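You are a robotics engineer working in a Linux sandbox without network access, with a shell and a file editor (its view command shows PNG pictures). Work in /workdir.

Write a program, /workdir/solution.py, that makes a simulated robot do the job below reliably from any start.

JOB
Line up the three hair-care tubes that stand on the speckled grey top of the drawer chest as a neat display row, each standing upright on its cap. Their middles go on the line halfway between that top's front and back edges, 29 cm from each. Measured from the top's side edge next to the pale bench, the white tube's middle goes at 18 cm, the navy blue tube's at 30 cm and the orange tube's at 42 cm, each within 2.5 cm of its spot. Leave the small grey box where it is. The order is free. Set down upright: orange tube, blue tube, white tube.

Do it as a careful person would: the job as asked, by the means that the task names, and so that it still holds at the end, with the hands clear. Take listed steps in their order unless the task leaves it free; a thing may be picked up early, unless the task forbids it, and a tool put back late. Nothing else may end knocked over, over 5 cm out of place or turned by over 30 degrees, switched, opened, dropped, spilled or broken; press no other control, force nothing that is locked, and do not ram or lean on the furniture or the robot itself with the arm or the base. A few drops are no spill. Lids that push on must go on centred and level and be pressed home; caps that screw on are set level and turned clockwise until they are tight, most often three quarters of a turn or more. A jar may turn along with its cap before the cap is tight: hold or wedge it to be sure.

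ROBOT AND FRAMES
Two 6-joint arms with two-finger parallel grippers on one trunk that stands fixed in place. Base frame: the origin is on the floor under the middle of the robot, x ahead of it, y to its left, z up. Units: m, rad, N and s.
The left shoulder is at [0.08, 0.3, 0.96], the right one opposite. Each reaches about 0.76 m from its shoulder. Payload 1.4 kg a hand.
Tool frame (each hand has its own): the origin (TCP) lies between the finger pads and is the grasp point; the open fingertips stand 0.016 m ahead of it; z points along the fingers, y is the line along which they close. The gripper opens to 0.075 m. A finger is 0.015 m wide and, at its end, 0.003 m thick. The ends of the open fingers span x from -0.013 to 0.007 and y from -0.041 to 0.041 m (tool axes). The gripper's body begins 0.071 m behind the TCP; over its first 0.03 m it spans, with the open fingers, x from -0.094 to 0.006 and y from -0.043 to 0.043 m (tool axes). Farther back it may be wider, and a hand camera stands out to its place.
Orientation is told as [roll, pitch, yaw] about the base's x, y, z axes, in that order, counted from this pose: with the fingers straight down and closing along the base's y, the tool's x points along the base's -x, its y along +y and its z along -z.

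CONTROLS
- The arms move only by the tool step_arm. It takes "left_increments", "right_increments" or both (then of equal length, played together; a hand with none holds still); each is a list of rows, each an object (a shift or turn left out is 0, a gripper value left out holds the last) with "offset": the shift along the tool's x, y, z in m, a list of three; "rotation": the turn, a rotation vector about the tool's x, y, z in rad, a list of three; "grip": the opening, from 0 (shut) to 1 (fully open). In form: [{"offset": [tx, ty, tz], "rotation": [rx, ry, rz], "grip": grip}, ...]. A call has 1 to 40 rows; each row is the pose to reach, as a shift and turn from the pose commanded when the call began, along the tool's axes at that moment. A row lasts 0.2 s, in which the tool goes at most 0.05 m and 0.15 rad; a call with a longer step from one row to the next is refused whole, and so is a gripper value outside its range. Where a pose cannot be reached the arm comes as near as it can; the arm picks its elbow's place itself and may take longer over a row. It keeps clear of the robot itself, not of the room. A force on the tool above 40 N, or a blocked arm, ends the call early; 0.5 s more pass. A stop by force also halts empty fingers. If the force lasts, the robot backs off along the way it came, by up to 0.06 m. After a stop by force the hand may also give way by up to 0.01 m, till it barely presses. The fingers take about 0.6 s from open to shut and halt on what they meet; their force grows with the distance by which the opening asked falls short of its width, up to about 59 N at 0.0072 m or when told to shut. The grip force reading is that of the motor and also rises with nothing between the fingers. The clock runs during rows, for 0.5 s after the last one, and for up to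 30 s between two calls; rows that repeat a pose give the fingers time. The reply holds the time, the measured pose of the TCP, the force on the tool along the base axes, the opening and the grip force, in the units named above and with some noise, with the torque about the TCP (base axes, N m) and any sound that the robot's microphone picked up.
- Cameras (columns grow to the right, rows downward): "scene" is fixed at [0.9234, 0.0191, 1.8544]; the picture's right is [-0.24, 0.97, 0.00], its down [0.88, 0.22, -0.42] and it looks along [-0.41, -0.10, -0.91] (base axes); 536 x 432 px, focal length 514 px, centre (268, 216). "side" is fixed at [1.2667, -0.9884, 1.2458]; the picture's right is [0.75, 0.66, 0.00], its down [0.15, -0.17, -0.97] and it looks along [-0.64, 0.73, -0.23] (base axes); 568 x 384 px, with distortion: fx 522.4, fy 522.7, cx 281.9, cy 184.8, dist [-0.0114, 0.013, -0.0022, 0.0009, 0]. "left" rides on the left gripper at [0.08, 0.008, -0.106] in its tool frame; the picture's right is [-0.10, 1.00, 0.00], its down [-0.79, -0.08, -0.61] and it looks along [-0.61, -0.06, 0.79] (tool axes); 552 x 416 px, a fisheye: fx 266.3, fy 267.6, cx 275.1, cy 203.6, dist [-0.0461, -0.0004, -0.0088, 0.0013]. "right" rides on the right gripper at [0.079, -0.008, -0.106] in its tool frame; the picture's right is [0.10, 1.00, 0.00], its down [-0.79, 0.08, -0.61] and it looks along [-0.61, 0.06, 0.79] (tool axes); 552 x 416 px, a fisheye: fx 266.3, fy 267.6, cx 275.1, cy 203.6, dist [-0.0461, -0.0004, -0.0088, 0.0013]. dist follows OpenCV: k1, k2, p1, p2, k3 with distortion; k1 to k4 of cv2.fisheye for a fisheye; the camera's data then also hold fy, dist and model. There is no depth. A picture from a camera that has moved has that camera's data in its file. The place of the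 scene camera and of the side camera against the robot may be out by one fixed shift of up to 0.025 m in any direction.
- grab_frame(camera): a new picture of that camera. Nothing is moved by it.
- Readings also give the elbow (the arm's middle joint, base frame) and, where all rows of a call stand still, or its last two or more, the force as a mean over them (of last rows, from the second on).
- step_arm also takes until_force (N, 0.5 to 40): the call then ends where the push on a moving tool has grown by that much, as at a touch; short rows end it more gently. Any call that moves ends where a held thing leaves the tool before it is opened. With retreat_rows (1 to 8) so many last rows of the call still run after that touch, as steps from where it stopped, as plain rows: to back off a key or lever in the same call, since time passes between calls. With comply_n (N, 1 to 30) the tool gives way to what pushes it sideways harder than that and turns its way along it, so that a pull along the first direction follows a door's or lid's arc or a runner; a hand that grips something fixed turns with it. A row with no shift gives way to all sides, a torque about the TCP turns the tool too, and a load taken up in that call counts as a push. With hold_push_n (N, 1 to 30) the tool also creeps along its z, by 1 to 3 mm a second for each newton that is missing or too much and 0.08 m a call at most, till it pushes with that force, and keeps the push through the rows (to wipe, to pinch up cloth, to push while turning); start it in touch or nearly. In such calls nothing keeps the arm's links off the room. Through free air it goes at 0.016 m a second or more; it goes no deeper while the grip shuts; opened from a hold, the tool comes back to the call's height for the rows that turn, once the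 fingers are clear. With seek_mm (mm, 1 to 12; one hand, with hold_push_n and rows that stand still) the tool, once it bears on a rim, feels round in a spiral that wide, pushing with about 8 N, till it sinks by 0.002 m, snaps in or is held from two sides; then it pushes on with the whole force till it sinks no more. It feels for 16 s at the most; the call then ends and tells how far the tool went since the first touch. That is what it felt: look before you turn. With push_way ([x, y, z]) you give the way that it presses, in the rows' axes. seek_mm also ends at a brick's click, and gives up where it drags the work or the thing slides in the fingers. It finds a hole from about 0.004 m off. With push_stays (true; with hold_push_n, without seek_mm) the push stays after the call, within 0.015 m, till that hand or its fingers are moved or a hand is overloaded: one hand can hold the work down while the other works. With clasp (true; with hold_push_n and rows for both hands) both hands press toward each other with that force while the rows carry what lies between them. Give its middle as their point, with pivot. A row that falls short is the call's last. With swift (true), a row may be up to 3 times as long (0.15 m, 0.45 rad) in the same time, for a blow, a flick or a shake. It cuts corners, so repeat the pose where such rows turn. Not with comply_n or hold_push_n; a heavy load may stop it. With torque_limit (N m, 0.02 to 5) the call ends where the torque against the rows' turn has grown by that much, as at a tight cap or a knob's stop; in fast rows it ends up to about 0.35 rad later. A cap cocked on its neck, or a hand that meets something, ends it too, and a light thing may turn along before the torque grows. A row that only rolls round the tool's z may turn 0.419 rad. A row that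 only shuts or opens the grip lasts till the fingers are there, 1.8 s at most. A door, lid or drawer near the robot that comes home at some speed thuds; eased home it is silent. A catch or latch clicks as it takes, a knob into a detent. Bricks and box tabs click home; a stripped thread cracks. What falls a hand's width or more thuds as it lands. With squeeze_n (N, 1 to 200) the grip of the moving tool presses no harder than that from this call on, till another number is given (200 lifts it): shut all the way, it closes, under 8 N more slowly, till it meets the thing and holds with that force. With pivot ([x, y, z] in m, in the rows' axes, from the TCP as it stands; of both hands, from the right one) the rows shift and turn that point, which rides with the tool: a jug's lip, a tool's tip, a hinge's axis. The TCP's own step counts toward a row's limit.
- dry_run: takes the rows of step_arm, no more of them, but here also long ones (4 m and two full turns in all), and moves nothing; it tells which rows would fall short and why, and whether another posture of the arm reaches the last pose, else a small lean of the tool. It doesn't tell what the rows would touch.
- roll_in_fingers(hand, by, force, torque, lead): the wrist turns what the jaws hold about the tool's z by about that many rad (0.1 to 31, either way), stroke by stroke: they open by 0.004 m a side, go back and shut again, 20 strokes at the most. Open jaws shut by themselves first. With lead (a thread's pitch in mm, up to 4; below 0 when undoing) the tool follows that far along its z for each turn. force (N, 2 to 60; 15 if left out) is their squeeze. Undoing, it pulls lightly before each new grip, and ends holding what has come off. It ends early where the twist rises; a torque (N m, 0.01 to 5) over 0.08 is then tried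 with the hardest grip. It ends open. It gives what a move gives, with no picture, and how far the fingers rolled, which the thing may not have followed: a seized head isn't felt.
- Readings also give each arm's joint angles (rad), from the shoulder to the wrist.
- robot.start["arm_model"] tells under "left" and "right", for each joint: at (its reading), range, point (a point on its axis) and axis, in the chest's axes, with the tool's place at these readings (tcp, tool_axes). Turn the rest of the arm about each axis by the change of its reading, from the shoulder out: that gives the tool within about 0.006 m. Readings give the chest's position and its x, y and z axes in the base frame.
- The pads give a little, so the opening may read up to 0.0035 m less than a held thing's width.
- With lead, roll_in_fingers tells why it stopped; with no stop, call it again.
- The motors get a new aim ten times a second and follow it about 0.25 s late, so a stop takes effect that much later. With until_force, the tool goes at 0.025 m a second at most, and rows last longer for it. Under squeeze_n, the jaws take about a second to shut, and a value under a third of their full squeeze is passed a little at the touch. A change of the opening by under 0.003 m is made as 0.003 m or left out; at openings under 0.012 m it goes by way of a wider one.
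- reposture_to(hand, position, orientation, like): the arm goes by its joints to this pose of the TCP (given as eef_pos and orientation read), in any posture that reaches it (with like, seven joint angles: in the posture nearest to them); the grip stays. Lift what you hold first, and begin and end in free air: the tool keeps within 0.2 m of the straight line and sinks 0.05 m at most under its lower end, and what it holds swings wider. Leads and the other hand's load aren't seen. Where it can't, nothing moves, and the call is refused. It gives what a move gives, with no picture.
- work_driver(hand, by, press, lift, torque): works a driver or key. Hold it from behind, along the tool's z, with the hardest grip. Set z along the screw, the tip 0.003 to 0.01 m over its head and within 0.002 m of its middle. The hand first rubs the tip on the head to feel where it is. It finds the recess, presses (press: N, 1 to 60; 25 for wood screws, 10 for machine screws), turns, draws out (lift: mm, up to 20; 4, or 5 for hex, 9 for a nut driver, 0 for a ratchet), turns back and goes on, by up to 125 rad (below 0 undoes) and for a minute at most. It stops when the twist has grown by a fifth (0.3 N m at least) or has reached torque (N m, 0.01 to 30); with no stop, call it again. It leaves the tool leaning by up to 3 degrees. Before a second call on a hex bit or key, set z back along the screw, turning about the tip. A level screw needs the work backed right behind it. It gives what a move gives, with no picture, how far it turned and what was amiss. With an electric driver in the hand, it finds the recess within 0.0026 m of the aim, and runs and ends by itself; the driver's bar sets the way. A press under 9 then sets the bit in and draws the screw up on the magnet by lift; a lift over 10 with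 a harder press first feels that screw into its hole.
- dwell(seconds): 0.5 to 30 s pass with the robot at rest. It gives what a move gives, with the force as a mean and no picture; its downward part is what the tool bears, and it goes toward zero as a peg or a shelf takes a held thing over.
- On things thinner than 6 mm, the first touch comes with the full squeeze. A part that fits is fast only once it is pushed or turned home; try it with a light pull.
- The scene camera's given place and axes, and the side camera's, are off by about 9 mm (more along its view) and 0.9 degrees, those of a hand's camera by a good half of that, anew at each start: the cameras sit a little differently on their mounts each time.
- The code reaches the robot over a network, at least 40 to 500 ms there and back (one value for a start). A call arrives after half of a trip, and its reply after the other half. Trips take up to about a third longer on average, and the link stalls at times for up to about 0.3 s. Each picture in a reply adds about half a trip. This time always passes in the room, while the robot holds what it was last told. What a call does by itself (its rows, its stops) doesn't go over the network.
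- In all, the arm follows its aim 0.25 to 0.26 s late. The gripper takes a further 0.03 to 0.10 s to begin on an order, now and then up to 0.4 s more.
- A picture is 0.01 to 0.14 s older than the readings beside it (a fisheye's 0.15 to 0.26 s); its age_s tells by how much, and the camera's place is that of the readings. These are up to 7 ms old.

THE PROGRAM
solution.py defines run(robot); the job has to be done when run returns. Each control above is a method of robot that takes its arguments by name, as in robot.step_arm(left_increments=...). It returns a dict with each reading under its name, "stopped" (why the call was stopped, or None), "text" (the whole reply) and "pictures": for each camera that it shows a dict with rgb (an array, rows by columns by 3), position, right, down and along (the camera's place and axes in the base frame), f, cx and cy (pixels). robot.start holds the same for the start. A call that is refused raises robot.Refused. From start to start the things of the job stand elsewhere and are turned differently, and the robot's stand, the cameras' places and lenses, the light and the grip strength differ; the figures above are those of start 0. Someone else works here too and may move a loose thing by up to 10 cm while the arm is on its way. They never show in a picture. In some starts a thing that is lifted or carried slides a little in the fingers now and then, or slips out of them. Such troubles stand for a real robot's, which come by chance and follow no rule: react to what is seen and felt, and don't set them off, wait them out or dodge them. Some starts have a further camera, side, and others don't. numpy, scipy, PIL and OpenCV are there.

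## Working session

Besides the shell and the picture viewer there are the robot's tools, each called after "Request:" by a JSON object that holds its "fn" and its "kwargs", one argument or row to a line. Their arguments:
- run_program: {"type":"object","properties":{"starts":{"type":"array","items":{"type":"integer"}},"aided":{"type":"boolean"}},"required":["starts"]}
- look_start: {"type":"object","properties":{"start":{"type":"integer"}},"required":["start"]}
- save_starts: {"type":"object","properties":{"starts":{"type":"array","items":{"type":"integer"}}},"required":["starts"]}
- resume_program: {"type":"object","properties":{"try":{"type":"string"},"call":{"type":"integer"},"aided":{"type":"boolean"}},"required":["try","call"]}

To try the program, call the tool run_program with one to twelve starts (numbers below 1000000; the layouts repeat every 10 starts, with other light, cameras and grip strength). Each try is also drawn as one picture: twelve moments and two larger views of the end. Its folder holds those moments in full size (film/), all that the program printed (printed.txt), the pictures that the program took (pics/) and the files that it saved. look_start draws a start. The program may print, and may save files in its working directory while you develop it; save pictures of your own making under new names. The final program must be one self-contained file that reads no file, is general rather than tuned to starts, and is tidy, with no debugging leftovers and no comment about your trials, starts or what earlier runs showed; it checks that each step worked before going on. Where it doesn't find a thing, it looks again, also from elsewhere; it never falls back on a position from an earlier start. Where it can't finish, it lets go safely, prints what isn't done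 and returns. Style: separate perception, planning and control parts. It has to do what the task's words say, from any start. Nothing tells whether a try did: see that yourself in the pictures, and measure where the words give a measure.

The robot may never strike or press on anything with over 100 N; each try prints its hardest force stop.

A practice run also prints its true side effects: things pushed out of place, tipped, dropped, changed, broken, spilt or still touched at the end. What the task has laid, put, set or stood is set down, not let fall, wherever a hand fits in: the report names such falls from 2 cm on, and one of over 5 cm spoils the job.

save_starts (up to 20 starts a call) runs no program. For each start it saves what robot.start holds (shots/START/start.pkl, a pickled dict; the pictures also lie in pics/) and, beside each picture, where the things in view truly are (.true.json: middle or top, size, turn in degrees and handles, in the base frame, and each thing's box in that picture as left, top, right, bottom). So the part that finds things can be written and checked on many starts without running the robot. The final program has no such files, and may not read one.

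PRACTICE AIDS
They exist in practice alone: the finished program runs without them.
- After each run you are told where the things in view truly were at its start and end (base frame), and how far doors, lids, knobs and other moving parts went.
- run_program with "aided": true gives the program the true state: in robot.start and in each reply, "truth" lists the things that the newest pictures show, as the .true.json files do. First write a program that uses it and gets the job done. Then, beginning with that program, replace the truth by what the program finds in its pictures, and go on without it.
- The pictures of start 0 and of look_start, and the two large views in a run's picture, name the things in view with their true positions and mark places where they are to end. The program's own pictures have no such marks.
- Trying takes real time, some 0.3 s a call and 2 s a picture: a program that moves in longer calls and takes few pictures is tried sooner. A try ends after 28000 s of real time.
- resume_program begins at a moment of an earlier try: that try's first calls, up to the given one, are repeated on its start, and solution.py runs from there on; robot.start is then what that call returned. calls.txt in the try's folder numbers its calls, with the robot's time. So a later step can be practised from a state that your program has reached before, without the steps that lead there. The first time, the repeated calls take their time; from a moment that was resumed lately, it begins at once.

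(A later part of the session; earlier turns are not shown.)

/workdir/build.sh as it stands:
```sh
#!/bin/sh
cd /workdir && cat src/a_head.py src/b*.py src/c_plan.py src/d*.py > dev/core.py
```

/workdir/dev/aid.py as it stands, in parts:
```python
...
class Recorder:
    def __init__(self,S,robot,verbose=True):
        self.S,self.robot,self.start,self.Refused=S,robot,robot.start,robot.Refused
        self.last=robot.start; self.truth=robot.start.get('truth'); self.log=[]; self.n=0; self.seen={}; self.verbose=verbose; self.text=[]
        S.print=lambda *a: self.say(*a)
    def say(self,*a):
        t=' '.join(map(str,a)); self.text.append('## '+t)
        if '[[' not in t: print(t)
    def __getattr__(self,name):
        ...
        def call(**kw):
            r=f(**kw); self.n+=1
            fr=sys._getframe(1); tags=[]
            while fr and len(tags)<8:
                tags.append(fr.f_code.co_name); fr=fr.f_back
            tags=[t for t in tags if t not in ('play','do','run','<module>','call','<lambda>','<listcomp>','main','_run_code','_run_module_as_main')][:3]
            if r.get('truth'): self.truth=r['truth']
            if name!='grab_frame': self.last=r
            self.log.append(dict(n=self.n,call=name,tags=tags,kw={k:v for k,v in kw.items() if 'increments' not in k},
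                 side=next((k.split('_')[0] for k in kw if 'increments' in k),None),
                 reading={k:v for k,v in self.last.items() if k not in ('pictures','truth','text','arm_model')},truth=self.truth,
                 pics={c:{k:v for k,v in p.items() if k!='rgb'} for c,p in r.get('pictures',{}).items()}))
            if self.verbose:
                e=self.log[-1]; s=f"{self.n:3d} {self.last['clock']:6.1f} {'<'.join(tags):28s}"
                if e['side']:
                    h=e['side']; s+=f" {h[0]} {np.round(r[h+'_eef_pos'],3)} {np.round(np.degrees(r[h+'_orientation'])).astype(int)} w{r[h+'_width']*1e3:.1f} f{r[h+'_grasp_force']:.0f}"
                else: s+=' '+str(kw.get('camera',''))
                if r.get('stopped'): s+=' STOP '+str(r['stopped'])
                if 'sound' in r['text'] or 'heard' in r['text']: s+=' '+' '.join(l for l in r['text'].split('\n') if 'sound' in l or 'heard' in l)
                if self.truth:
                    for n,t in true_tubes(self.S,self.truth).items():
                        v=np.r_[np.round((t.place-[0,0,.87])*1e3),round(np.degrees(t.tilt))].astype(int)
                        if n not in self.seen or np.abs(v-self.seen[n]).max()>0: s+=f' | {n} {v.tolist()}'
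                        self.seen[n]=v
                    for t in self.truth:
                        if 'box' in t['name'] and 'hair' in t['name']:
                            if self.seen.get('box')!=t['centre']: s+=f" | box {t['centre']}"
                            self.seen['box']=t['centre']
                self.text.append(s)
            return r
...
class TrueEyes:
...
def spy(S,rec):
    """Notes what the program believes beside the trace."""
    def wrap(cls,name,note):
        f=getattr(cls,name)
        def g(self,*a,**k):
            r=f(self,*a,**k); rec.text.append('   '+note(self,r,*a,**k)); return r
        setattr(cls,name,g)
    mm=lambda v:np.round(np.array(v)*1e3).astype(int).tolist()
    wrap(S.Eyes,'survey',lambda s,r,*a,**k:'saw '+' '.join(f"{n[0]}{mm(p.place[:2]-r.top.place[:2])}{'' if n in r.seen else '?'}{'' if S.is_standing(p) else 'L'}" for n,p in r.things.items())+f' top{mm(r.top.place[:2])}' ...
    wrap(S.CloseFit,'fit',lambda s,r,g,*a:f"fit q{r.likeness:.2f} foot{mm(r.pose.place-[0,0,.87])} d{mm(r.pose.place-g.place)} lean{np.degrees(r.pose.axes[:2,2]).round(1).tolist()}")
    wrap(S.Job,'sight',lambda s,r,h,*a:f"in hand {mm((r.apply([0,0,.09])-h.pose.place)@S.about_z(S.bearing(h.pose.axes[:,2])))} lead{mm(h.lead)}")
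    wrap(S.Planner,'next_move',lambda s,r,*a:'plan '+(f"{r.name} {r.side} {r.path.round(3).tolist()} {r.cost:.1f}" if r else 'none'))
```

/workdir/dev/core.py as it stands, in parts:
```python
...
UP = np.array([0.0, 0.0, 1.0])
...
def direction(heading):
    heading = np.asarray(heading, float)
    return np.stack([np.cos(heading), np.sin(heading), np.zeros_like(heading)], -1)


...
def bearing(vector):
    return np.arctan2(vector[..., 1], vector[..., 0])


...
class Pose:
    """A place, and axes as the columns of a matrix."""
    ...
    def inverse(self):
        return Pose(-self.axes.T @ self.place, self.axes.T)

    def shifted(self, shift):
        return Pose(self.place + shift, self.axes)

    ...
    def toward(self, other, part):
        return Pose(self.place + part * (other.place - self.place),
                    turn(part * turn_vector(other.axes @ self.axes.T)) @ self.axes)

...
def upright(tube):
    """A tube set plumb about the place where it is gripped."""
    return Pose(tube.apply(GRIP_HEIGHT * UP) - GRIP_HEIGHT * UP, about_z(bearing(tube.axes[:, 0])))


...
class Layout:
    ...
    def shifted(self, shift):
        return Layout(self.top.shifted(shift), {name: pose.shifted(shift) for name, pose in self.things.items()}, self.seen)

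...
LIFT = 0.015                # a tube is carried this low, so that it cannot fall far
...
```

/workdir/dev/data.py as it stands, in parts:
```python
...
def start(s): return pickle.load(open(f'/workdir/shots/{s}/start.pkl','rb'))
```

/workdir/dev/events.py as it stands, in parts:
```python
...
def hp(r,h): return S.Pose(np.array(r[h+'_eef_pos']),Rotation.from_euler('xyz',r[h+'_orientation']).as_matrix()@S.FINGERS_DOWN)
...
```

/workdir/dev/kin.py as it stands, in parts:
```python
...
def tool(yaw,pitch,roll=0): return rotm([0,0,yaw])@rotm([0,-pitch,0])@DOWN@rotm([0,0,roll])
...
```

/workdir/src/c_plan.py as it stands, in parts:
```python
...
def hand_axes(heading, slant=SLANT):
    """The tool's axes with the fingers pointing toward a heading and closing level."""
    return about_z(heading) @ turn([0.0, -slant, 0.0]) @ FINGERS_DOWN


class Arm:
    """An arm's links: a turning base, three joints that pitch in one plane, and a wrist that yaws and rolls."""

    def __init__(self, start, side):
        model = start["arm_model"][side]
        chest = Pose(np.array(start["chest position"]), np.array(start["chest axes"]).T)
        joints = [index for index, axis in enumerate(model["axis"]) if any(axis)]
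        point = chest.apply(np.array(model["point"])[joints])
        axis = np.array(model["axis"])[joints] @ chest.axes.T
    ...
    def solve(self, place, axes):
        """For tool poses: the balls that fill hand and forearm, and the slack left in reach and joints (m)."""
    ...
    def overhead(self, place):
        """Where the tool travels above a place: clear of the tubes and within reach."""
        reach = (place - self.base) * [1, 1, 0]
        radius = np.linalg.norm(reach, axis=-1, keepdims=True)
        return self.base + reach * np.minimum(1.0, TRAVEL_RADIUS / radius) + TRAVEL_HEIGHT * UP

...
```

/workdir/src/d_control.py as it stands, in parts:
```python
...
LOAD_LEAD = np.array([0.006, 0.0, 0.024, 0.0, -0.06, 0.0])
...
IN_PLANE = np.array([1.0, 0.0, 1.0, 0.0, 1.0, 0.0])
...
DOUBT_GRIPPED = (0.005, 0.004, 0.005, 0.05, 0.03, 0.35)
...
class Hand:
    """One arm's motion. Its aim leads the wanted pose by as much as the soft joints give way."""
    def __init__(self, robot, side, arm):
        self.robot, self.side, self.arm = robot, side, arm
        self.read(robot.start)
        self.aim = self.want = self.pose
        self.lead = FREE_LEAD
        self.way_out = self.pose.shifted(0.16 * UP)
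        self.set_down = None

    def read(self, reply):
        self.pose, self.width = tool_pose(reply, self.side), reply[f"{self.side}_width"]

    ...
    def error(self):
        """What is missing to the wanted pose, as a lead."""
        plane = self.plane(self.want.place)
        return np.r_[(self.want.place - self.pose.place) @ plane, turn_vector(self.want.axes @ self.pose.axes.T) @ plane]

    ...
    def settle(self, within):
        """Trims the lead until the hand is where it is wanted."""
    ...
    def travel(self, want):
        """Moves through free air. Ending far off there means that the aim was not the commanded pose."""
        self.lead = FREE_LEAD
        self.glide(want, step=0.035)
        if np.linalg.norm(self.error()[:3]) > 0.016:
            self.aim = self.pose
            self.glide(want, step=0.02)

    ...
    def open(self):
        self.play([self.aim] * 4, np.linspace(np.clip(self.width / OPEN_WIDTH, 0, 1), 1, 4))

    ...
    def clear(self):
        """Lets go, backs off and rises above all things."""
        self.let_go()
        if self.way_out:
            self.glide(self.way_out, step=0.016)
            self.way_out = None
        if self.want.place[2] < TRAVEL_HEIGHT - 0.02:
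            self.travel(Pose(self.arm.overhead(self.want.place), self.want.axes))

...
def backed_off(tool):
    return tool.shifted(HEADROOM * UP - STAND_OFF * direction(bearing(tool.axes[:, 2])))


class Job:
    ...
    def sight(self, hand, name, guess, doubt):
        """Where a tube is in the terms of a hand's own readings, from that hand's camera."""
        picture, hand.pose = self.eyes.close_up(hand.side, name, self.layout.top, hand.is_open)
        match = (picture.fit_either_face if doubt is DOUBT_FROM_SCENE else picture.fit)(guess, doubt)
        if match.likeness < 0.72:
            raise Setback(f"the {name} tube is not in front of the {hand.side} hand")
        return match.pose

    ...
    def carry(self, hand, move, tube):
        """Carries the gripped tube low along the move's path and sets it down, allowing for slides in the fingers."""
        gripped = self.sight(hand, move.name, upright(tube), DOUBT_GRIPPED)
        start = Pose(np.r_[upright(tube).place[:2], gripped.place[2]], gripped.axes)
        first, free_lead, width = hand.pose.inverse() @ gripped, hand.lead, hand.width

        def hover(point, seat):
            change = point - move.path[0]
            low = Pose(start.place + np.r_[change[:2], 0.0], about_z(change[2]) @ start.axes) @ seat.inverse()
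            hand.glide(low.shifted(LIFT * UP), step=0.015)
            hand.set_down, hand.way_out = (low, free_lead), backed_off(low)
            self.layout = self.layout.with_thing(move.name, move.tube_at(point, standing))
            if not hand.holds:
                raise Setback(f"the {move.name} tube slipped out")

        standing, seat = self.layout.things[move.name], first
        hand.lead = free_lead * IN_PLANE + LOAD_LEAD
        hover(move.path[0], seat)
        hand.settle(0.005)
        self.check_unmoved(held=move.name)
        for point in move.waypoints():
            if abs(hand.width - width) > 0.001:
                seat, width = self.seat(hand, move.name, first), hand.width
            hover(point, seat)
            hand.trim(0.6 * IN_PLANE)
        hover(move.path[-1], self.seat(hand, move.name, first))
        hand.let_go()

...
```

Request:
{"fn": "run_program", "kwargs": {
  "starts": [20,21,22,24,25,27,28,29],
  "aided": true
}}

```text
start 20: the program ran to its end; ended at 31 s after 28 calls; force stops 0; side effects: none; picture: runs/010_start20/film.png
truly, at the start (base frame, m): orange conditioner tube middle [0.5, -0.018, 0.969], turned 110.0 degrees; supply chest worktop top [0.62, 0.02, 0.87], turned 90.0 degrees; navy hair mask tube middle [0.52, 0.112, 0.974], turned 60.0 degrees; white scalp cream tube middle [0.51, -0.158, 0.959], turned 130.0 degrees; scalp cream flip lid middle [0.51, -0.158, 0.873], turned to -0.0 degrees (shut 0.0, open 150.0); hair mask flip lid middle [0.52, 0.112, 0.873], turned to -0.0 degrees (shut 0.0, open 150.0); conditioner flip lid middle [0.5, -0.018, 0.873], turned to -0.0 degrees (shut 0.0, open 150.0)
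truly, at the end (base frame, m): orange conditioner tube middle [0.5, -0.018, 0.969], turned 110.0 degrees; supply chest worktop top [0.62, 0.02, 0.87], turned 90.0 degrees; navy hair mask tube middle [0.52, 0.112, 0.974], turned 60.0 degrees; white scalp cream tube middle [0.51, -0.158, 0.959], turned 130.0 degrees; scalp cream flip lid middle [0.51, -0.158, 0.873], turned to -0.0 degrees (shut 0.0, open 150.0); hair mask flip lid middle [0.52, 0.112, 0.873], turned to -0.0 degrees (shut 0.0, open 150.0); conditioner flip lid middle [0.5, -0.018, 0.873], turned to -0.0 degrees (shut 0.0, open 150.0)
truly, parts that move: scalp cream flip lid turns from 0 (shut) to 150 (open) degrees: -0 at the start, -0 to -0 on the way, -0 at the end; hair mask flip lid turns from 0 (shut) to 150 (open) degrees: -0 at the start, -0 to -0 on the way, -0 at the end; conditioner flip lid turns from 0 (shut) to 150 (open) degrees: -0 at the start, -0 to -0 on the way, -0 at the end
Setback: the left hand did not get where it was sent.
Setback: the left hand did not get where it was sent.
Setback: the left hand did not get where it was sent.
Setback: the left hand did not get where it was sent.
Setback: the left hand did not get where it was sent.
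Setback: the left hand did not get where it was sent.
Setback: the left hand did not get where it was sent.
Setback: the left hand did not get where it was sent.
Setback: the left hand did not get where it was sent.
Setback: the left hand did not get where it was sent.
Setback: the left hand did not get where it was sent.
Setback: the left hand did not get where it was sent.
Setback: the left hand did not get where it was sent.
Setback: the left hand did not get where it was sent.
Setback: the left hand did not get where it was sent.
Setback: the left hand did not get where it was sent.
Setback: the left hand did not get where it was sent.
Setback: the left hand did not get where it was sent.
Setback: the left hand did not get where it was sent.
Setback: the left hand did not get where it was sent.
Setback: the left hand did not get where it was sent.
Setback: the left hand did not get where it was sent.
Setback: the left hand did not get where it was sent.
Setback: the left hand did not get where it was sent.
Not done: the orange tube was not found.
Not done: the navy tube was not found.
Not done: the white tube was not found.

start 21: the program ran to its end; ended at 26 s after 28 calls; force stops 0; side effects: none; picture: runs/010_start21/film.png
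truly, at the start (base frame, m): orange conditioner tube middle [0.5, -0.094, 0.969], turned 110.0 degrees; supply chest worktop top [0.62, -0.03, 0.87], turned 90.0 degrees; navy hair mask tube middle [0.52, 0.036, 0.974], turned 60.0 degrees; white scalp cream tube middle [0.51, -0.234, 0.959], turned 130.0 degrees; scalp cream flip lid middle [0.51, -0.234, 0.873], turned to -0.0 degrees (shut 0.0, open 150.0); conditioner flip lid middle [0.5, -0.094, 0.873], turned to -0.0 degrees (shut 0.0, open 150.0); hair mask flip lid middle [0.52, 0.036, 0.873], turned to -0.0 degrees (shut 0.0, open 150.0)
truly, at the end (base frame, m): orange conditioner tube middle [0.5, -0.094, 0.969], turned 110.0 degrees; supply chest worktop top [0.62, -0.03, 0.87], turned 90.0 degrees; navy hair mask tube middle [0.52, 0.036, 0.974], turned 60.0 degrees; white scalp cream tube middle [0.51, -0.234, 0.959], turned 130.0 degrees; scalp cream flip lid middle [0.51, -0.234, 0.873], turned to -0.0 degrees (shut 0.0, open 150.0); conditioner flip lid middle [0.5, -0.094, 0.873], turned to -0.0 degrees (shut 0.0, open 150.0); hair mask flip lid middle [0.52, 0.036, 0.873], turned to -0.0 degrees (shut 0.0, open 150.0)
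truly, parts that move: scalp cream flip lid turns from 0 (shut) to 150 (open) degrees: -0 at the start, -0 to -0 on the way, -0 at the end; conditioner flip lid turns from 0 (shut) to 150 (open) degrees: -0 at the start, -0 to -0 on the way, -0 at the end; hair mask flip lid turns from 0 (shut) to 150 (open) degrees: -0 at the start, -0 to -0 on the way, -0 at the end
Setback: the left hand did not get where it was sent.
Setback: the left hand did not get where it was sent.
Setback: the left hand did not get where it was sent.
Setback: the left hand did not get where it was sent.
Setback: the left hand did not get where it was sent.
Setback: the left hand did not get where it was sent.
Setback: the left hand did not get where it was sent.
Setback: the left hand did not get where it was sent.
Setback: the left hand did not get where it was sent.
Setback: the left hand did not get where it was sent.
Setback: the left hand did not get where it was sent.
Setback: the left hand did not get where it was sent.
Setback: the left hand did not get where it was sent.
Setback: the left hand did not get where it was sent.
Setback: the left hand did not get where it was sent.
Setback: the left hand did not get where it was sent.
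Setback: the left hand did not get where it was sent.
Setback: the left hand did not get where it was sent.
Setback: the left hand did not get where it was sent.
Setback: the left hand did not get where it was sent.
Setback: the left hand did not get where it was sent.
Setback: the left hand did not get where it was sent.
Setback: the left hand did not get where it was sent.
Setback: the left hand did not get where it was sent.
Not done: the orange tube was not found.
Not done: the navy tube was not found.
Not done: the white tube was not found.

start 22: the program ran to its end; ended at 28 s after 28 calls; force stops 0; side effects: none; picture: runs/010_start22/film.png
truly, at the start (base frame, m): orange conditioner tube middle [0.55, 0.134, 0.969], turned 110.0 degrees; supply chest worktop top [0.67, 0.02, 0.87], turned 90.0 degrees; navy hair mask tube middle [0.57, 0.264, 0.974], turned 60.0 degrees; white scalp cream tube middle [0.56, -0.006, 0.959], turned 130.0 degrees; hair mask flip lid middle [0.57, 0.264, 0.873], turned to -0.0 degrees (shut 0.0, open 150.0); conditioner flip lid middle [0.55, 0.134, 0.873], turned to -0.0 degrees (shut 0.0, open 150.0); scalp cream flip lid middle [0.56, -0.006, 0.873], turned to -0.0 degrees (shut 0.0, open 150.0)
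truly, at the end (base frame, m): orange conditioner tube middle [0.55, 0.134, 0.969], turned 110.0 degrees; supply chest worktop top [0.67, 0.02, 0.87], turned 90.0 degrees; navy hair mask tube middle [0.57, 0.264, 0.974], turned 60.0 degrees; white scalp cream tube middle [0.56, -0.006, 0.959], turned 130.0 degrees; hair mask flip lid middle [0.57, 0.264, 0.873], turned to -0.0 degrees (shut 0.0, open 150.0); conditioner flip lid middle [0.55, 0.134, 0.873], turned to -0.0 degrees (shut 0.0, open 150.0); scalp cream flip lid middle [0.56, -0.006, 0.873], turned to -0.0 degrees (shut 0.0, open 150.0)
truly, parts that move: hair mask flip lid turns from 0 (shut) to 150 (open) degrees: -0 at the start, -0 to -0 on the way, -0 at the end; conditioner flip lid turns from 0 (shut) to 150 (open) degrees: -0 at the start, -0 to -0 on the way, -0 at the end; scalp cream flip lid turns from 0 (shut) to 150 (open) degrees: -0 at the start, -0 to -0 on the way, -0 at the end
Setback: the left hand did not get where it was sent.
Setback: the left hand did not get where it was sent.
Setback: the left hand did not get where it was sent.
Setback: the left hand did not get where it was sent.
Setback: the left hand did not get where it was sent.
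Setback: the left hand did not get where it was sent.
Setback: the left hand did not get where it was sent.
Setback: the left hand did not get where it was sent.
Setback: the left hand did not get where it was sent.
Setback: the left hand did not get where it was sent.
Setback: the left hand did not get where it was sent.
Setback: the left hand did not get where it was sent.
Setback: the left hand did not get where it was sent.
Setback: the left hand did not get where it was sent.
Setback: the left hand did not get where it was sent.
Setback: the left hand did not get where it was sent.
Setback: the left hand did not get where it was sent.
Setback: the left hand did not get where it was sent.
Setback: the left hand did not get where it was sent.
Setback: the left hand did not get where it was sent.
Setback: the left hand did not get where it was sent.
Setback: the left hand did not get where it was sent.
Setback: the left hand did not get where it was sent.
Setback: the left hand did not get where it was sent.
Not done: the orange tube was not found.
Not done: the navy tube was not found.
Not done: the white tube was not found.

start 24: the program ran to its end; ended at 29 s after 28 calls; force stops 0; side effects: none; picture: runs/010_start24/film.png
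truly, at the start (base frame, m): orange conditioner tube middle [0.5, -0.038, 0.969], turned 110.0 degrees; supply chest worktop top [0.62, 0.02, 0.87], turned 90.0 degrees; navy hair mask tube middle [0.52, 0.092, 0.974], turned 60.0 degrees; white scalp cream tube middle [0.51, -0.178, 0.959], turned 130.0 degrees; scalp cream flip lid middle [0.51, -0.178, 0.873], turned to -0.0 degrees (shut 0.0, open 150.0); hair mask flip lid middle [0.52, 0.092, 0.873], turned to -0.0 degrees (shut 0.0, open 150.0); conditioner flip lid middle [0.5, -0.038, 0.873], turned to -0.0 degrees (shut 0.0, open 150.0)
truly, at the end (base frame, m): orange conditioner tube middle [0.5, -0.038, 0.969], turned 110.0 degrees; supply chest worktop top [0.62, 0.02, 0.87], turned 90.0 degrees; navy hair mask tube middle [0.52, 0.092, 0.974], turned 60.0 degrees; white scalp cream tube middle [0.51, -0.178, 0.959], turned 130.0 degrees; scalp cream flip lid middle [0.51, -0.178, 0.873], turned to -0.0 degrees (shut 0.0, open 150.0); hair mask flip lid middle [0.52, 0.092, 0.873], turned to -0.0 degrees (shut 0.0, open 150.0); conditioner flip lid middle [0.5, -0.038, 0.873], turned to -0.0 degrees (shut 0.0, open 150.0)
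truly, parts that move: scalp cream flip lid turns from 0 (shut) to 150 (open) degrees: -0 at the start, -0 to -0 on the way, -0 at the end; hair mask flip lid turns from 0 (shut) to 150 (open) degrees: -0 at the start, -0 to -0 on the way, -0 at the end; conditioner flip lid turns from 0 (shut) to 150 (open) degrees: -0 at the start, -0 to -0 on the way, -0 at the end
Setback: the left hand did not get where it was sent.
Setback: the left hand did not get where it was sent.
Setback: the left hand did not get where it was sent.
Setback: the left hand did not get where it was sent.
Setback: the left hand did not get where it was sent.
Setback: the left hand did not get where it was sent.
Setback: the left hand did not get where it was sent.
Setback: the left hand did not get where it was sent.
Setback: the left hand did not get where it was sent.
Setback: the left hand did not get where it was sent.
Setback: the left hand did not get where it was sent.
Setback: the left hand did not get where it was sent.
Setback: the left hand did not get where it was sent.
Setback: the left hand did not get where it was sent.
Setback: the left hand did not get where it was sent.
Setback: the left hand did not get where it was sent.
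Setback: the left hand did not get where it was sent.
Setback: the left hand did not get where it was sent.
Setback: the left hand did not get where it was sent.
Setback: the left hand did not get where it was sent.
Setback: the left hand did not get where it was sent.
Setback: the left hand did not get where it was sent.
Setback: the left hand did not get where it was sent.
Setback: the left hand did not get where it was sent.
Not done: the orange tube was not found.
Not done: the navy tube was not found.
Not done: the white tube was not found.

start 25: the program ran to its end; ended at 25 s after 28 calls; force stops 0; side effects: none; picture: runs/010_start25/film.png
truly, at the start (base frame, m): orange conditioner tube middle [0.432, 0.02, 0.969], turned 110.0 degrees; supply chest worktop top [0.62, 0.02, 0.87], turned 90.0 degrees; navy hair mask tube middle [0.452, 0.15, 0.974], turned 60.0 degrees; white scalp cream tube middle [0.442, -0.12, 0.959], turned 130.0 degrees; hair mask flip lid middle [0.452, 0.15, 0.873], turned to -0.0 degrees (shut 0.0, open 150.0); scalp cream flip lid middle [0.442, -0.12, 0.873], turned to -0.0 degrees (shut 0.0, open 150.0); conditioner flip lid middle [0.432, 0.02, 0.873], turned to -0.0 degrees (shut 0.0, open 150.0)
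truly, at the end (base frame, m): orange conditioner tube middle [0.432, 0.02, 0.969], turned 110.0 degrees; supply chest worktop top [0.62, 0.02, 0.87], turned 90.0 degrees; navy hair mask tube middle [0.452, 0.15, 0.974], turned 60.0 degrees; white scalp cream tube middle [0.442, -0.12, 0.959], turned 130.0 degrees; hair mask flip lid middle [0.452, 0.15, 0.873], turned to -0.0 degrees (shut 0.0, open 150.0); scalp cream flip lid middle [0.442, -0.12, 0.873], turned to -0.0 degrees (shut 0.0, open 150.0); conditioner flip lid middle [0.432, 0.02, 0.873], turned to -0.0 degrees (shut 0.0, open 150.0)
truly, parts that move: hair mask flip lid turns from 0 (shut) to 150 (open) degrees: -0 at the start, -0 to -0 on the way, -0 at the end; scalp cream flip lid turns from 0 (shut) to 150 (open) degrees: -0 at the start, -0 to -0 on the way, -0 at the end; conditioner flip lid turns from 0 (shut) to 150 (open) degrees: -0 at the start, -0 to -0 on the way, -0 at the end
Setback: the left hand did not get where it was sent.
Setback: the left hand did not get where it was sent.
Setback: the left hand did not get where it was sent.
Setback: the left hand did not get where it was sent.
Setback: the left hand did not get where it was sent.
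Setback: the left hand did not get where it was sent.
Setback: the left hand did not get where it was sent.
Setback: the left hand did not get where it was sent.
Setback: the left hand did not get where it was sent.
Setback: the left hand did not get where it was sent.
Setback: the left hand did not get where it was sent.
Setback: the left hand did not get where it was sent.
Setback: the left hand did not get where it was sent.
Setback: the left hand did not get where it was sent.
Setback: the left hand did not get where it was sent.
Setback: the left hand did not get where it was sent.
Setback: the left hand did not get where it was sent.
Setback: the left hand did not get where it was sent.
Setback: the left hand did not get where it was sent.
Setback: the left hand did not get where it was sent.
Setback: the left hand did not get where it was sent.
Setback: the left hand did not get where it was sent.
Setback: the left hand did not get where it was sent.
Setback: the left hand did not get where it was sent.
Not done: the orange tube was not found.
Not done: the navy tube was not found.
Not done: the white tube was not found.

start 27: the program ran to its end; ended at 31 s after 28 calls; force stops 0; side effects: none; picture: runs/010_start27/film.png
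truly, at the start (base frame, m): orange conditioner tube middle [0.5, 0.13, 0.969], turned 110.0 degrees; supply chest worktop top [0.62, 0.02, 0.87], turned 90.0 degrees; navy hair mask tube middle [0.52, 0.26, 0.974], turned 60.0 degrees; white scalp cream tube middle [0.51, -0.01, 0.959], turned 130.0 degrees; hair mask flip lid middle [0.52, 0.26, 0.873], turned to -0.0 degrees (shut 0.0, open 150.0); conditioner flip lid middle [0.5, 0.13, 0.873], turned to -0.0 degrees (shut 0.0, open 150.0); scalp cream flip lid middle [0.51, -0.01, 0.873], turned to -0.0 degrees (shut 0.0, open 150.0)
truly, at the end (base frame, m): orange conditioner tube middle [0.5, 0.13, 0.969], turned 110.0 degrees; supply chest worktop top [0.62, 0.02, 0.87], turned 90.0 degrees; navy hair mask tube middle [0.52, 0.26, 0.974], turned 60.0 degrees; white scalp cream tube middle [0.51, -0.01, 0.959], turned 130.0 degrees; hair mask flip lid middle [0.52, 0.26, 0.873], turned to -0.0 degrees (shut 0.0, open 150.0); conditioner flip lid middle [0.5, 0.13, 0.873], turned to -0.0 degrees (shut 0.0, open 150.0); scalp cream flip lid middle [0.51, -0.01, 0.873], turned to -0.0 degrees (shut 0.0, open 150.0)
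truly, parts that move: hair mask flip lid turns from 0 (shut) to 150 (open) degrees: -0 at the start, -0 to -0 on the way, -0 at the end; conditioner flip lid turns from 0 (shut) to 150 (open) degrees: -0 at the start, -0 to -0 on the way, -0 at the end; scalp cream flip lid turns from 0 (shut) to 150 (open) degrees: -0 at the start, -0 to -0 on the way, -0 at the end
Setback: the left hand did not get where it was sent.
Setback: the left hand did not get where it was sent.
Setback: the left hand did not get where it was sent.
Setback: the left hand did not get where it was sent.
Setback: the left hand did not get where it was sent.
Setback: the left hand did not get where it was sent.
Setback: the left hand did not get where it was sent.
Setback: the left hand did not get where it was sent.
Setback: the left hand did not get where it was sent.
Setback: the left hand did not get where it was sent.
Setback: the left hand did not get where it was sent.
Setback: the left hand did not get where it was sent.
Setback: the left hand did not get where it was sent.
Setback: the left hand did not get where it was sent.
Setback: the left hand did not get where it was sent.
Setback: the left hand did not get where it was sent.
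Setback: the left hand did not get where it was sent.
Setback: the left hand did not get where it was sent.
Setback: the left hand did not get where it was sent.
Setback: the left hand did not get where it was sent.
Setback: the left hand did not get where it was sent.
Setback: the left hand did not get where it was sent.
Setback: the left hand did not get where it was sent.
Setback: the left hand did not get where it was sent.
Not done: the orange tube was not found.
Not done: the navy tube was not found.
Not done: the white tube was not found.

start 28: the program ran to its end; ended at 30 s after 28 calls; force stops 0; side effects: none; picture: runs/010_start28/film.png
truly, at the start (base frame, m): orange conditioner tube middle [0.5, -0.087, 0.969], turned 110.0 degrees; supply chest worktop top [0.62, 0.02, 0.87], turned 90.0 degrees; navy hair mask tube middle [0.52, 0.043, 0.974], turned 60.0 degrees; white scalp cream tube middle [0.51, -0.227, 0.959], turned 130.0 degrees; scalp cream flip lid middle [0.51, -0.227, 0.873], turned to -0.0 degrees (shut 0.0, open 150.0); conditioner flip lid middle [0.5, -0.087, 0.873], turned to -0.0 degrees (shut 0.0, open 150.0); hair mask flip lid middle [0.52, 0.043, 0.873], turned to -0.0 degrees (shut 0.0, open 150.0); top supply chest drawer middle [0.686, 0.02, 0.744], slid to 0.0 (shut 0.0, open 0.445)
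truly, at the end (base frame, m): orange conditioner tube middle [0.5, -0.087, 0.969], turned 110.0 degrees; supply chest worktop top [0.62, 0.02, 0.87], turned 90.0 degrees; navy hair mask tube middle [0.52, 0.043, 0.974], turned 60.0 degrees; white scalp cream tube middle [0.51, -0.227, 0.959], turned 130.0 degrees; scalp cream flip lid middle [0.51, -0.227, 0.873], turned to -0.0 degrees (shut 0.0, open 150.0); conditioner flip lid middle [0.5, -0.087, 0.873], turned to -0.0 degrees (shut 0.0, open 150.0); hair mask flip lid middle [0.52, 0.043, 0.873], turned to -0.0 degrees (shut 0.0, open 150.0)
truly, parts that move: scalp cream flip lid turns from 0 (shut) to 150 (open) degrees: -0 at the start, -0 to -0 on the way, -0 at the end; conditioner flip lid turns from 0 (shut) to 150 (open) degrees: -0 at the start, -0 to -0 on the way, -0 at the end; hair mask flip lid turns from 0 (shut) to 150 (open) degrees: -0 at the start, -0 to -0 on the way, -0 at the end; top supply chest drawer slides from 0 (shut) to 445 (open) mm: 0 at the start, 0 to 0 on the way, 0 at the end
Setback: the left hand did not get where it was sent.
Setback: the left hand did not get where it was sent.
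Setback: the left hand did not get where it was sent.
Setback: the left hand did not get where it was sent.
Setback: the left hand did not get where it was sent.
Setback: the left hand did not get where it was sent.
Setback: the left hand did not get where it was sent.
Setback: the left hand did not get where it was sent.
Setback: the left hand did not get where it was sent.
Setback: the left hand did not get where it was sent.
Setback: the left hand did not get where it was sent.
Setback: the left hand did not get where it was sent.
Setback: the left hand did not get where it was sent.
Setback: the left hand did not get where it was sent.
Setback: the left hand did not get where it was sent.
Setback: the left hand did not get where it was sent.
Setback: the left hand did not get where it was sent.
Setback: the left hand did not get where it was sent.
Setback: the left hand did not get where it was sent.
Setback: the left hand did not get where it was sent.
Setback: the left hand did not get where it was sent.
Setback: the left hand did not get where it was sent.
Setback: the left hand did not get where it was sent.
Setback: the left hand did not get where it was sent.
Not done: the orange tube was not found.
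Not done: the navy tube was not found.
Not done: the white tube was not found.

start 29: the program ran to its end; ended at 26 s after 28 calls; force stops 0; side effects: none; picture: runs/010_start29/film.png
truly, at the start (base frame, m): orange conditioner tube middle [0.55, 0.012, 0.969], turned 110.0 degrees; supply chest worktop top [0.67, 0.07, 0.87], turned 90.0 degrees; navy hair mask tube middle [0.57, 0.142, 0.974], turned 60.0 degrees; white scalp cream tube middle [0.56, -0.128, 0.959], turned 130.0 degrees; scalp cream flip lid middle [0.56, -0.128, 0.873], turned to -0.0 degrees (shut 0.0, open 150.0); hair mask flip lid middle [0.57, 0.142, 0.873], turned to -0.0 degrees (shut 0.0, open 150.0); conditioner flip lid middle [0.55, 0.012, 0.873], turned to -0.0 degrees (shut 0.0, open 150.0)
truly, at the end (base frame, m): orange conditioner tube middle [0.55, 0.012, 0.969], turned 110.0 degrees; supply chest worktop top [0.67, 0.07, 0.87], turned 90.0 degrees; navy hair mask tube middle [0.57, 0.142, 0.974], turned 60.0 degrees; white scalp cream tube middle [0.56, -0.128, 0.959], turned 130.0 degrees; scalp cream flip lid middle [0.56, -0.128, 0.873], turned to -0.0 degrees (shut 0.0, open 150.0); hair mask flip lid middle [0.57, 0.142, 0.873], turned to -0.0 degrees (shut 0.0, open 150.0); conditioner flip lid middle [0.55, 0.012, 0.873], turned to -0.0 degrees (shut 0.0, open 150.0)
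truly, parts that move: scalp cream flip lid turns from 0 (shut) to 150 (open) degrees: -0 at the start, -0 to -0 on the way, -0 at the end; hair mask flip lid turns from 0 (shut) to 150 (open) degrees: -0 at the start, -0 to -0 on the way, -0 at the end; conditioner flip lid turns from 0 (shut) to 150 (open) degrees: -0 at the start, -0 to -0 on the way, -0 at the end
Setback: the left hand did not get where it was sent.
Setback: the left hand did not get where it was sent.
Setback: the left hand did not get where it was sent.
Setback: the left hand did not get where it was sent.
Setback: the left hand did not get where it was sent.
Setback: the left hand did not get where it was sent.
Setback: the left hand did not get where it was sent.
Setback: the left hand did not get where it was sent.
Setback: the left hand did not get where it was sent.
Setback: the left hand did not get where it was sent.
Setback: the left hand did not get where it was sent.
Setback: the left hand did not get where it was sent.
Setback: the left hand did not get where it was sent.
Setback: the left hand did not get where it was sent.
Setback: the left hand did not get where it was sent.
Setback: the left hand did not get where it was sent.
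Setback: the left hand did not get where it was sent.
Setback: the left hand did not get where it was sent.
Setback: the left hand did not get where it was sent.
Setback: the left hand did not get where it was sent.
Setback: the left hand did not get where it was sent.
Setback: the left hand did not get where it was sent.
Setback: the left hand did not get where it was sent.
Setback: the left hand did not get where it was sent.
Not done: the orange tube was not found.
Not done: the navy tube was not found.
Not done: the white tube was not found.
```

```bash
cd /workdir && head -12 runs/010_start20/trace.txt | cut -c1-150; sed -n '/def play/,/def settle/p' src/d_control.py
```

```text
  1    2.7 glide<clear<step             l [0.304 0.302 1.032] [0 0 0] w74.9 f0 | orange [500, -18, 0, 0] | navy [520, 112, 0, 0] | white [510, -158, 0
  2    3.8 glide<travel<clear           l [0.304 0.302 1.033] [0 0 0] w74.9 f0
## Setback: the left hand did not get where it was sent.
  3    4.8 glide<travel<clear           l [0.304 0.302 1.033] [0 0 0] w74.9 f0
## Setback: the left hand did not get where it was sent.
  4    5.8 glide<travel<clear           l [0.304 0.302 1.034] [0 0 0] w74.9 f0
## Setback: the left hand did not get where it was sent.
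  5    6.8 glide<travel<clear           l [0.304 0.302 1.034] [0 0 0] w74.9 f0
## Setback: the left hand did not get where it was sent.
  6    7.7 glide<travel<clear           l [0.304 0.302 1.034] [0 0 0] w74.9 f0
## Setback: the left hand did not get where it was sent.
  7    8.7 glide<travel<clear           l [0.304 0.303 1.034] [0 0 0] w74.9 f0
    def play(self, aims, grips=(), **options):
        """Sends aims as the rows of one call."""
        steps = [self.aim.inverse() @ aim for aim in aims]
        rows = [{"offset": step.place.tolist(), "rotation": turn_vector(step.axes).tolist()} for step in steps]
        for row, grip in zip(rows, grips):
            row["grip"] = float(grip)
        try:
            reply = self.robot.step_arm(**{f"{self.side}_increments": rows}, **options)
        except self.robot.Refused as refusal:
            raise Setback(f"a move of the {self.side} hand was refused: {refusal}") from refusal
        self.read(reply)
        self.aim = aims[-1]
        if reply["stopped"]:
            self.give_up(f"was stopped: {reply['stopped']}")

    def give_up(self, reason):
        """The commanded pose is no longer known, so the aim starts anew from where the hand is."""
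        self.aim = self.want = self.pose
        self.lead = FREE_LEAD
        raise Setback(f"the {self.side} hand {reason}")

    def glide(self, want, step):
        """Moves to a pose on a straight line, by at most a step in each row."""
        plane = self.plane(want.place)
        first, last = self.aim, Pose(want.place + plane @ self.lead[:3], turn(plane @ self.lead[3:]) @ want.axes)
        angle = np.linalg.norm(turn_vector(last.axes @ first.axes.T))
        count = int(max(np.linalg.norm(last.place - first.place) / step, angle / min(4 * step, 0.14))) + 1
        aims = [first.toward(last, (k + 1) / count) for k in range(count)]
        for k in range(0, count, 40):
            self.play(aims[k:k + 40])
        self.want = want
        error = self.error()
        if np.linalg.norm(error[:3]) > 0.05 or np.linalg.norm(error[3:]) > 0.25:
            self.give_up("did not get where it was sent")

    def settle(self, within):
```

```bash
cd /workdir && python - <<'E'
def sub(p,a,b):
    s=open(p).read(); assert a in s,(p,a); open(p,'w').write(s.replace(a,b,1))
p='src/d_control.py'
sub(p,"self.pose.shifted(0.16 * UP)","self.pose.shifted(0.11 * UP)")
sub(p,"self.travel(Pose(self.arm.overhead(self.want.place), self.want.axes))","self.travel(Pose(self.arm.overhead(self.want.place), hand_axes(heading_of(self.want))))")
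sub(p,"direction(bearing(tool.axes[:, 2]))","direction(heading_of(tool))")
sub('src/c_plan.py','''class Arm:''','''def heading_of(tool):
    return bearing(np.cross(tool.axes[:, 1], UP))


class Arm:''')
sub('dev/aid.py',"if '[[' not in t: print(t)","if t.startswith('Done'): return\n        if t not in self.said: print(t); self.said.add(t)")
sub('dev/aid.py',"self.text=[]","self.text=[]; self.said=set()")
E
./build.sh; python - <<'E'
import sys; sys.path.insert(0,'/workdir/dev')
from data import *
for s in 0,8:
    st=start(s); A=S.Arm(st,'left'); p=hp(st,'left'); print(p.place,np.degrees(S.heading_of(p)),[round(float(A.solve(p.place+z*S.UP,p.axes)[1]),3) for z in (0,.05,.11,.13,.15,.17)])
    a=p.shifted(.118*S.UP); b=S.Pose(A.overhead(a.place),S.hand_axes(S.heading_of(a))); print([round(float(A.solve(q.place,q.axes)[1]),3) for q in (a.toward(b,t) for t in np.linspace(0,1,6))])
E
```

```text
[0.306 0.299 0.885] -0.17188733853924698 [0.2, 0.139, 0.056, 0.028, -0.001, -0.03]
[0.045, 0.074, 0.11, 0.149, 0.161, 0.177]
[0.394 0.299 0.891] -0.28086400290194935 [0.117, 0.093, 0.009, -0.023, -0.058, -0.098]
[-0.003, 0.057, 0.092, 0.113, 0.137, 0.162]
```

Request:
{"fn": "run_program", "kwargs": {
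  "starts": [20],
  "aided": true
}}

```text
start 20: the program ran to its end; ended at 147 s after 102 calls; force stops 0; side effects: none; picture: runs/011_start20/film.png
truly, at the start (base frame, m): orange conditioner tube middle [0.5, -0.018, 0.969], turned 110.0 degrees; supply chest worktop top [0.62, 0.02, 0.87], turned 90.0 degrees; navy hair mask tube middle [0.52, 0.112, 0.974], turned 60.0 degrees; white scalp cream tube middle [0.51, -0.158, 0.959], turned 130.0 degrees; scalp cream flip lid middle [0.51, -0.158, 0.873], turned to -0.0 degrees (shut 0.0, open 150.0); hair mask flip lid middle [0.52, 0.112, 0.873], turned to -0.0 degrees (shut 0.0, open 150.0); conditioner flip lid middle [0.5, -0.018, 0.873], turned to -0.0 degrees (shut 0.0, open 150.0)
truly, at the end (base frame, m): orange conditioner tube middle [0.626, -0.095, 0.969], turned 87.0 degrees; supply chest worktop top [0.62, 0.02, 0.87], turned 90.0 degrees; navy hair mask tube middle [0.63, 0.023, 0.974], turned 52.0 degrees; white scalp cream tube middle [0.634, 0.144, 0.959], turned 148.0 degrees
truly, parts that move: scalp cream flip lid turns from 0 (shut) to 150 (open) degrees: -0 at the start, -0 to -0 on the way, -0 at the end; hair mask flip lid turns from 0 (shut) to 150 (open) degrees: -0 at the start, -0 to -0 on the way, -0 at the end; conditioner flip lid turns from 0 (shut) to 150 (open) degrees: -0 at the start, -0 to -0 on the way, -0 at the end; top supply chest drawer slides from 0 (shut) to 445 (open) mm: 0 at the start, 0 to 0 on the way, 0 at the end; second supply chest drawer slides from 0 (shut) to 445 (open) mm: 0 at the start, 0 to 0 on the way, 0 at the end
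```

```bash
cd /workdir && sed -i 's/self.pose.shifted(0.11 \* UP)/self.pose.shifted(0.06 * UP)/' src/d_control.py && ./build.sh; awk '/plan white/{f=1} f' runs/011_start20/trace.txt | grep -v "grab<" | cut -c1-130 | sed 's/glide<//; s/<step//; s/   */ /g' | head -52
```

```text
 plan white left [[0.514, -0.157, -0.698], [0.551, 0.083, -0.417], [0.626, 0.142, -0.419]] 4.2
 68 99.7 travel<approach l [ 0.43 -0.086 1.184] [ 0 -70 -40] w74.9 f0
 saw o[6, -115] n[9, 2] w[-111, -179] b[172, 8] top[625, 22]
 70 103.0 approach l [ 0.429 -0.089 0.99 ] [ 0 -70 -40] w74.9 f0
 saw o[6, -115] n[9, 2] w[-111, -179] b[172, 8] top[625, 22]
 fit q0.95 foot[511, -159, -3] d[-3, -2, -3] lean[2.1, 3.1]
 fit q0.94 foot[511, -158, -3] d[-3, -2, -3] lean[2.2, 2.9]
 in hand [108, 4, -31] lead[0, 0, 8, 0, 0, 0]
 73 107.1 take l [ 0.48 -0.126 0.968] [-10 -70 -30] w74.9 f0
 fit q0.95 foot[511, -161, -2] d[-3, -7, 2] lean[3.0, 3.3]
 in hand [47, 1, -8] lead[1, 0, 3, 0, 2, 0]
 75 109.0 take l [ 0.482 -0.13 0.965] [-12 -70 -29] w74.9 f0
 76 110.2 settle<take l [ 0.484 -0.129 0.962] [-13 -69 -28] w74.9 f0
 77 111.6 take l [ 0.517 -0.155 0.961] [-14 -69 -27] w74.9 f0
 fit q0.97 foot[517, -163, -1] d[0, -8, 1] lean[2.3, 3.3]
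 in hand [5, -1, 0] lead[1, 2, -4, -6, 7, 2]
 79 113.6 take l [ 0.52 -0.158 0.959] [-13 -70 -28] w74.9 f0
 80 116.6 shut<take l [ 0.52 -0.158 0.96 ] [-13 -70 -28] w34.7 f23 | white [512, -156, 0, 0]
 fit q0.95 foot[511, -156, 0] d[-9, 2, 1] lean[2.4, 1.6]
 in hand [-6, -1, 2] lead[1, 2, -4, -6, 7, 2]
 82 119.0 hover<carry l [ 0.527 -0.164 0.98 ] [-14 -70 -27] w34.7 f23 | white [519, -162, 19, 1]
 83 120.0 settle<carry l [ 0.531 -0.159 0.979] [-14 -70 -27] w34.7 f23 | white [523, -158, 19, 1]
 84 121.1 settle<carry l [ 0.53 -0.16 0.976] [-14 -70 -27] w34.7 f23 | white [521, -158, 15, 0]
 saw o[6, -115] n[9, 2] w[-111, -179]? b[172, 8] top[626, 25]
 86 123.4 hover<carry l [ 0.54 -0.1 0.96] [-12 -69 -25] w34.7 f23 | white [530, -98, 0, 1]
 87 125.2 hover<carry l [ 0.548 -0.036 0.966] [-11 -68 -21] w34.7 f23 | white [537, -33, 7, 1]
 88 127.0 hover<carry l [0.557 0.023 0.972] [-12 -69 -17] w34.7 f24 | white [547, 25, 13, 0]
 89 128.7 hover<carry l [0.565 0.082 0.974] [-13 -70 -12] w34.7 f24 | white [556, 85, 15, 1]
 90 130.3 hover<carry l [0.601 0.114 0.98 ] [-14 -71 -11] w34.7 f23 | white [593, 115, 23, 2]
 91 131.9 hover<carry l [0.641 0.143 0.977] [-13 -71 -12] w34.7 f23 | white [633, 144, 20, 1]
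 fit q0.94 foot[632, 142, 17] d[-1, 1, -1] lean[1.5, 2.5]
 in hand [-7, 0, 2] lead[6, 2, 15, 4, -47, -4]
 93 133.9 hover<carry l [0.641 0.143 0.974] [-12 -71 -12] w34.7 f23 | white [633, 144, 17, 1]
 94 134.8 let_go<carry l [0.641 0.143 0.974] [-12 -71 -12] w34.7 f23
 95 136.2 let_go<carry l [0.644 0.142 0.962] [-12 -71 -12] w34.7 f24 | white [637, 143, 4, 2]
 96 137.6 let_go<carry l [0.642 0.143 0.957] [-12 -70 -13] w34.7 f24 | white [634, 144, 0, 1]
 97 139.5 open<let_go<carry l [0.643 0.142 0.958] [-12 -70 -13] w74.5 f0 | white [634, 144, 0, 0]
 98 141.7 clear l [0.544 0.187 0.966] [-12 -69 -13] w74.5 f0
 99 143.9 travel<clear l [0.54 0.188 1.184] [ -1 -70 -23] w74.5 f0
 saw o[6, -115] n[9, 2] w[15, 123] b[172, 8] top[626, 25]
101 146.8 travel<rest l [0.333 0.298 1.187] [ 1 -71 -1] w74.5 f0
 saw o[6, -115] n[9, 2] w[15, 123] b[172, 8] top[626, 25]
## Done: the orange tube stands 8 mm from its spot.
## Done: the navy tube stands 9 mm from its spot.
## Done: the white tube stands 15 mm from its spot.
```

```bash
cd /workdir && python - <<'E'
def sub(p,a,b):
    s=open(p).read(); assert a in s,(p,a); open(p,'w').write(s.replace(a,b,1))
p='src/d_control.py'
sub(p,'''        gripped = self.sight(hand, move.name, upright(tube), DOUBT_GRIPPED)
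        start = Pose(np.r_[upright(tube).place[:2], gripped.place[2]], gripped.axes)
        first, free_lead, width = hand.pose.inverse() @ gripped, hand.lead, hand.width
''','''        start = self.sight(hand, move.name, upright(tube), DOUBT_GRIPPED)
        first, free_lead, width = hand.pose.inverse() @ start, hand.lead, hand.width
''')
sub(p,'''        hand.lead = free_lead * IN_PLANE + LOAD_LEAD
        hover(move.path[0], seat)
        hand.settle(0.005)
''','''        hand.lead = LOAD_LEAD
        hover(move.path[0], seat)
        if hand.error()[2] > LIFT / 3:
            hand.settle(0.005)
''')
sub('dev/aid.py',"    wrap(S.Planner,","""    f0=S.Hand.glide
    def glide(self,want,step):
        before=self.pose; f0(self,want,step); rec.log[-1]['hand']=dict(before=(before.place,before.axes),want=(want.place,want.axes),lead=self.lead.copy(),error=self.error(),base=self.arm.base,holds=self.holds)
    S.Hand.glide=glide
    wrap(S.Planner,""")
sub('dev/aid.py',"""tags=[t for t in tags if t not in ('play',""","""tags=[t for t in tags if t not in ('play','g','glide',""")
E
./build.sh
```

```text
(no output)
```

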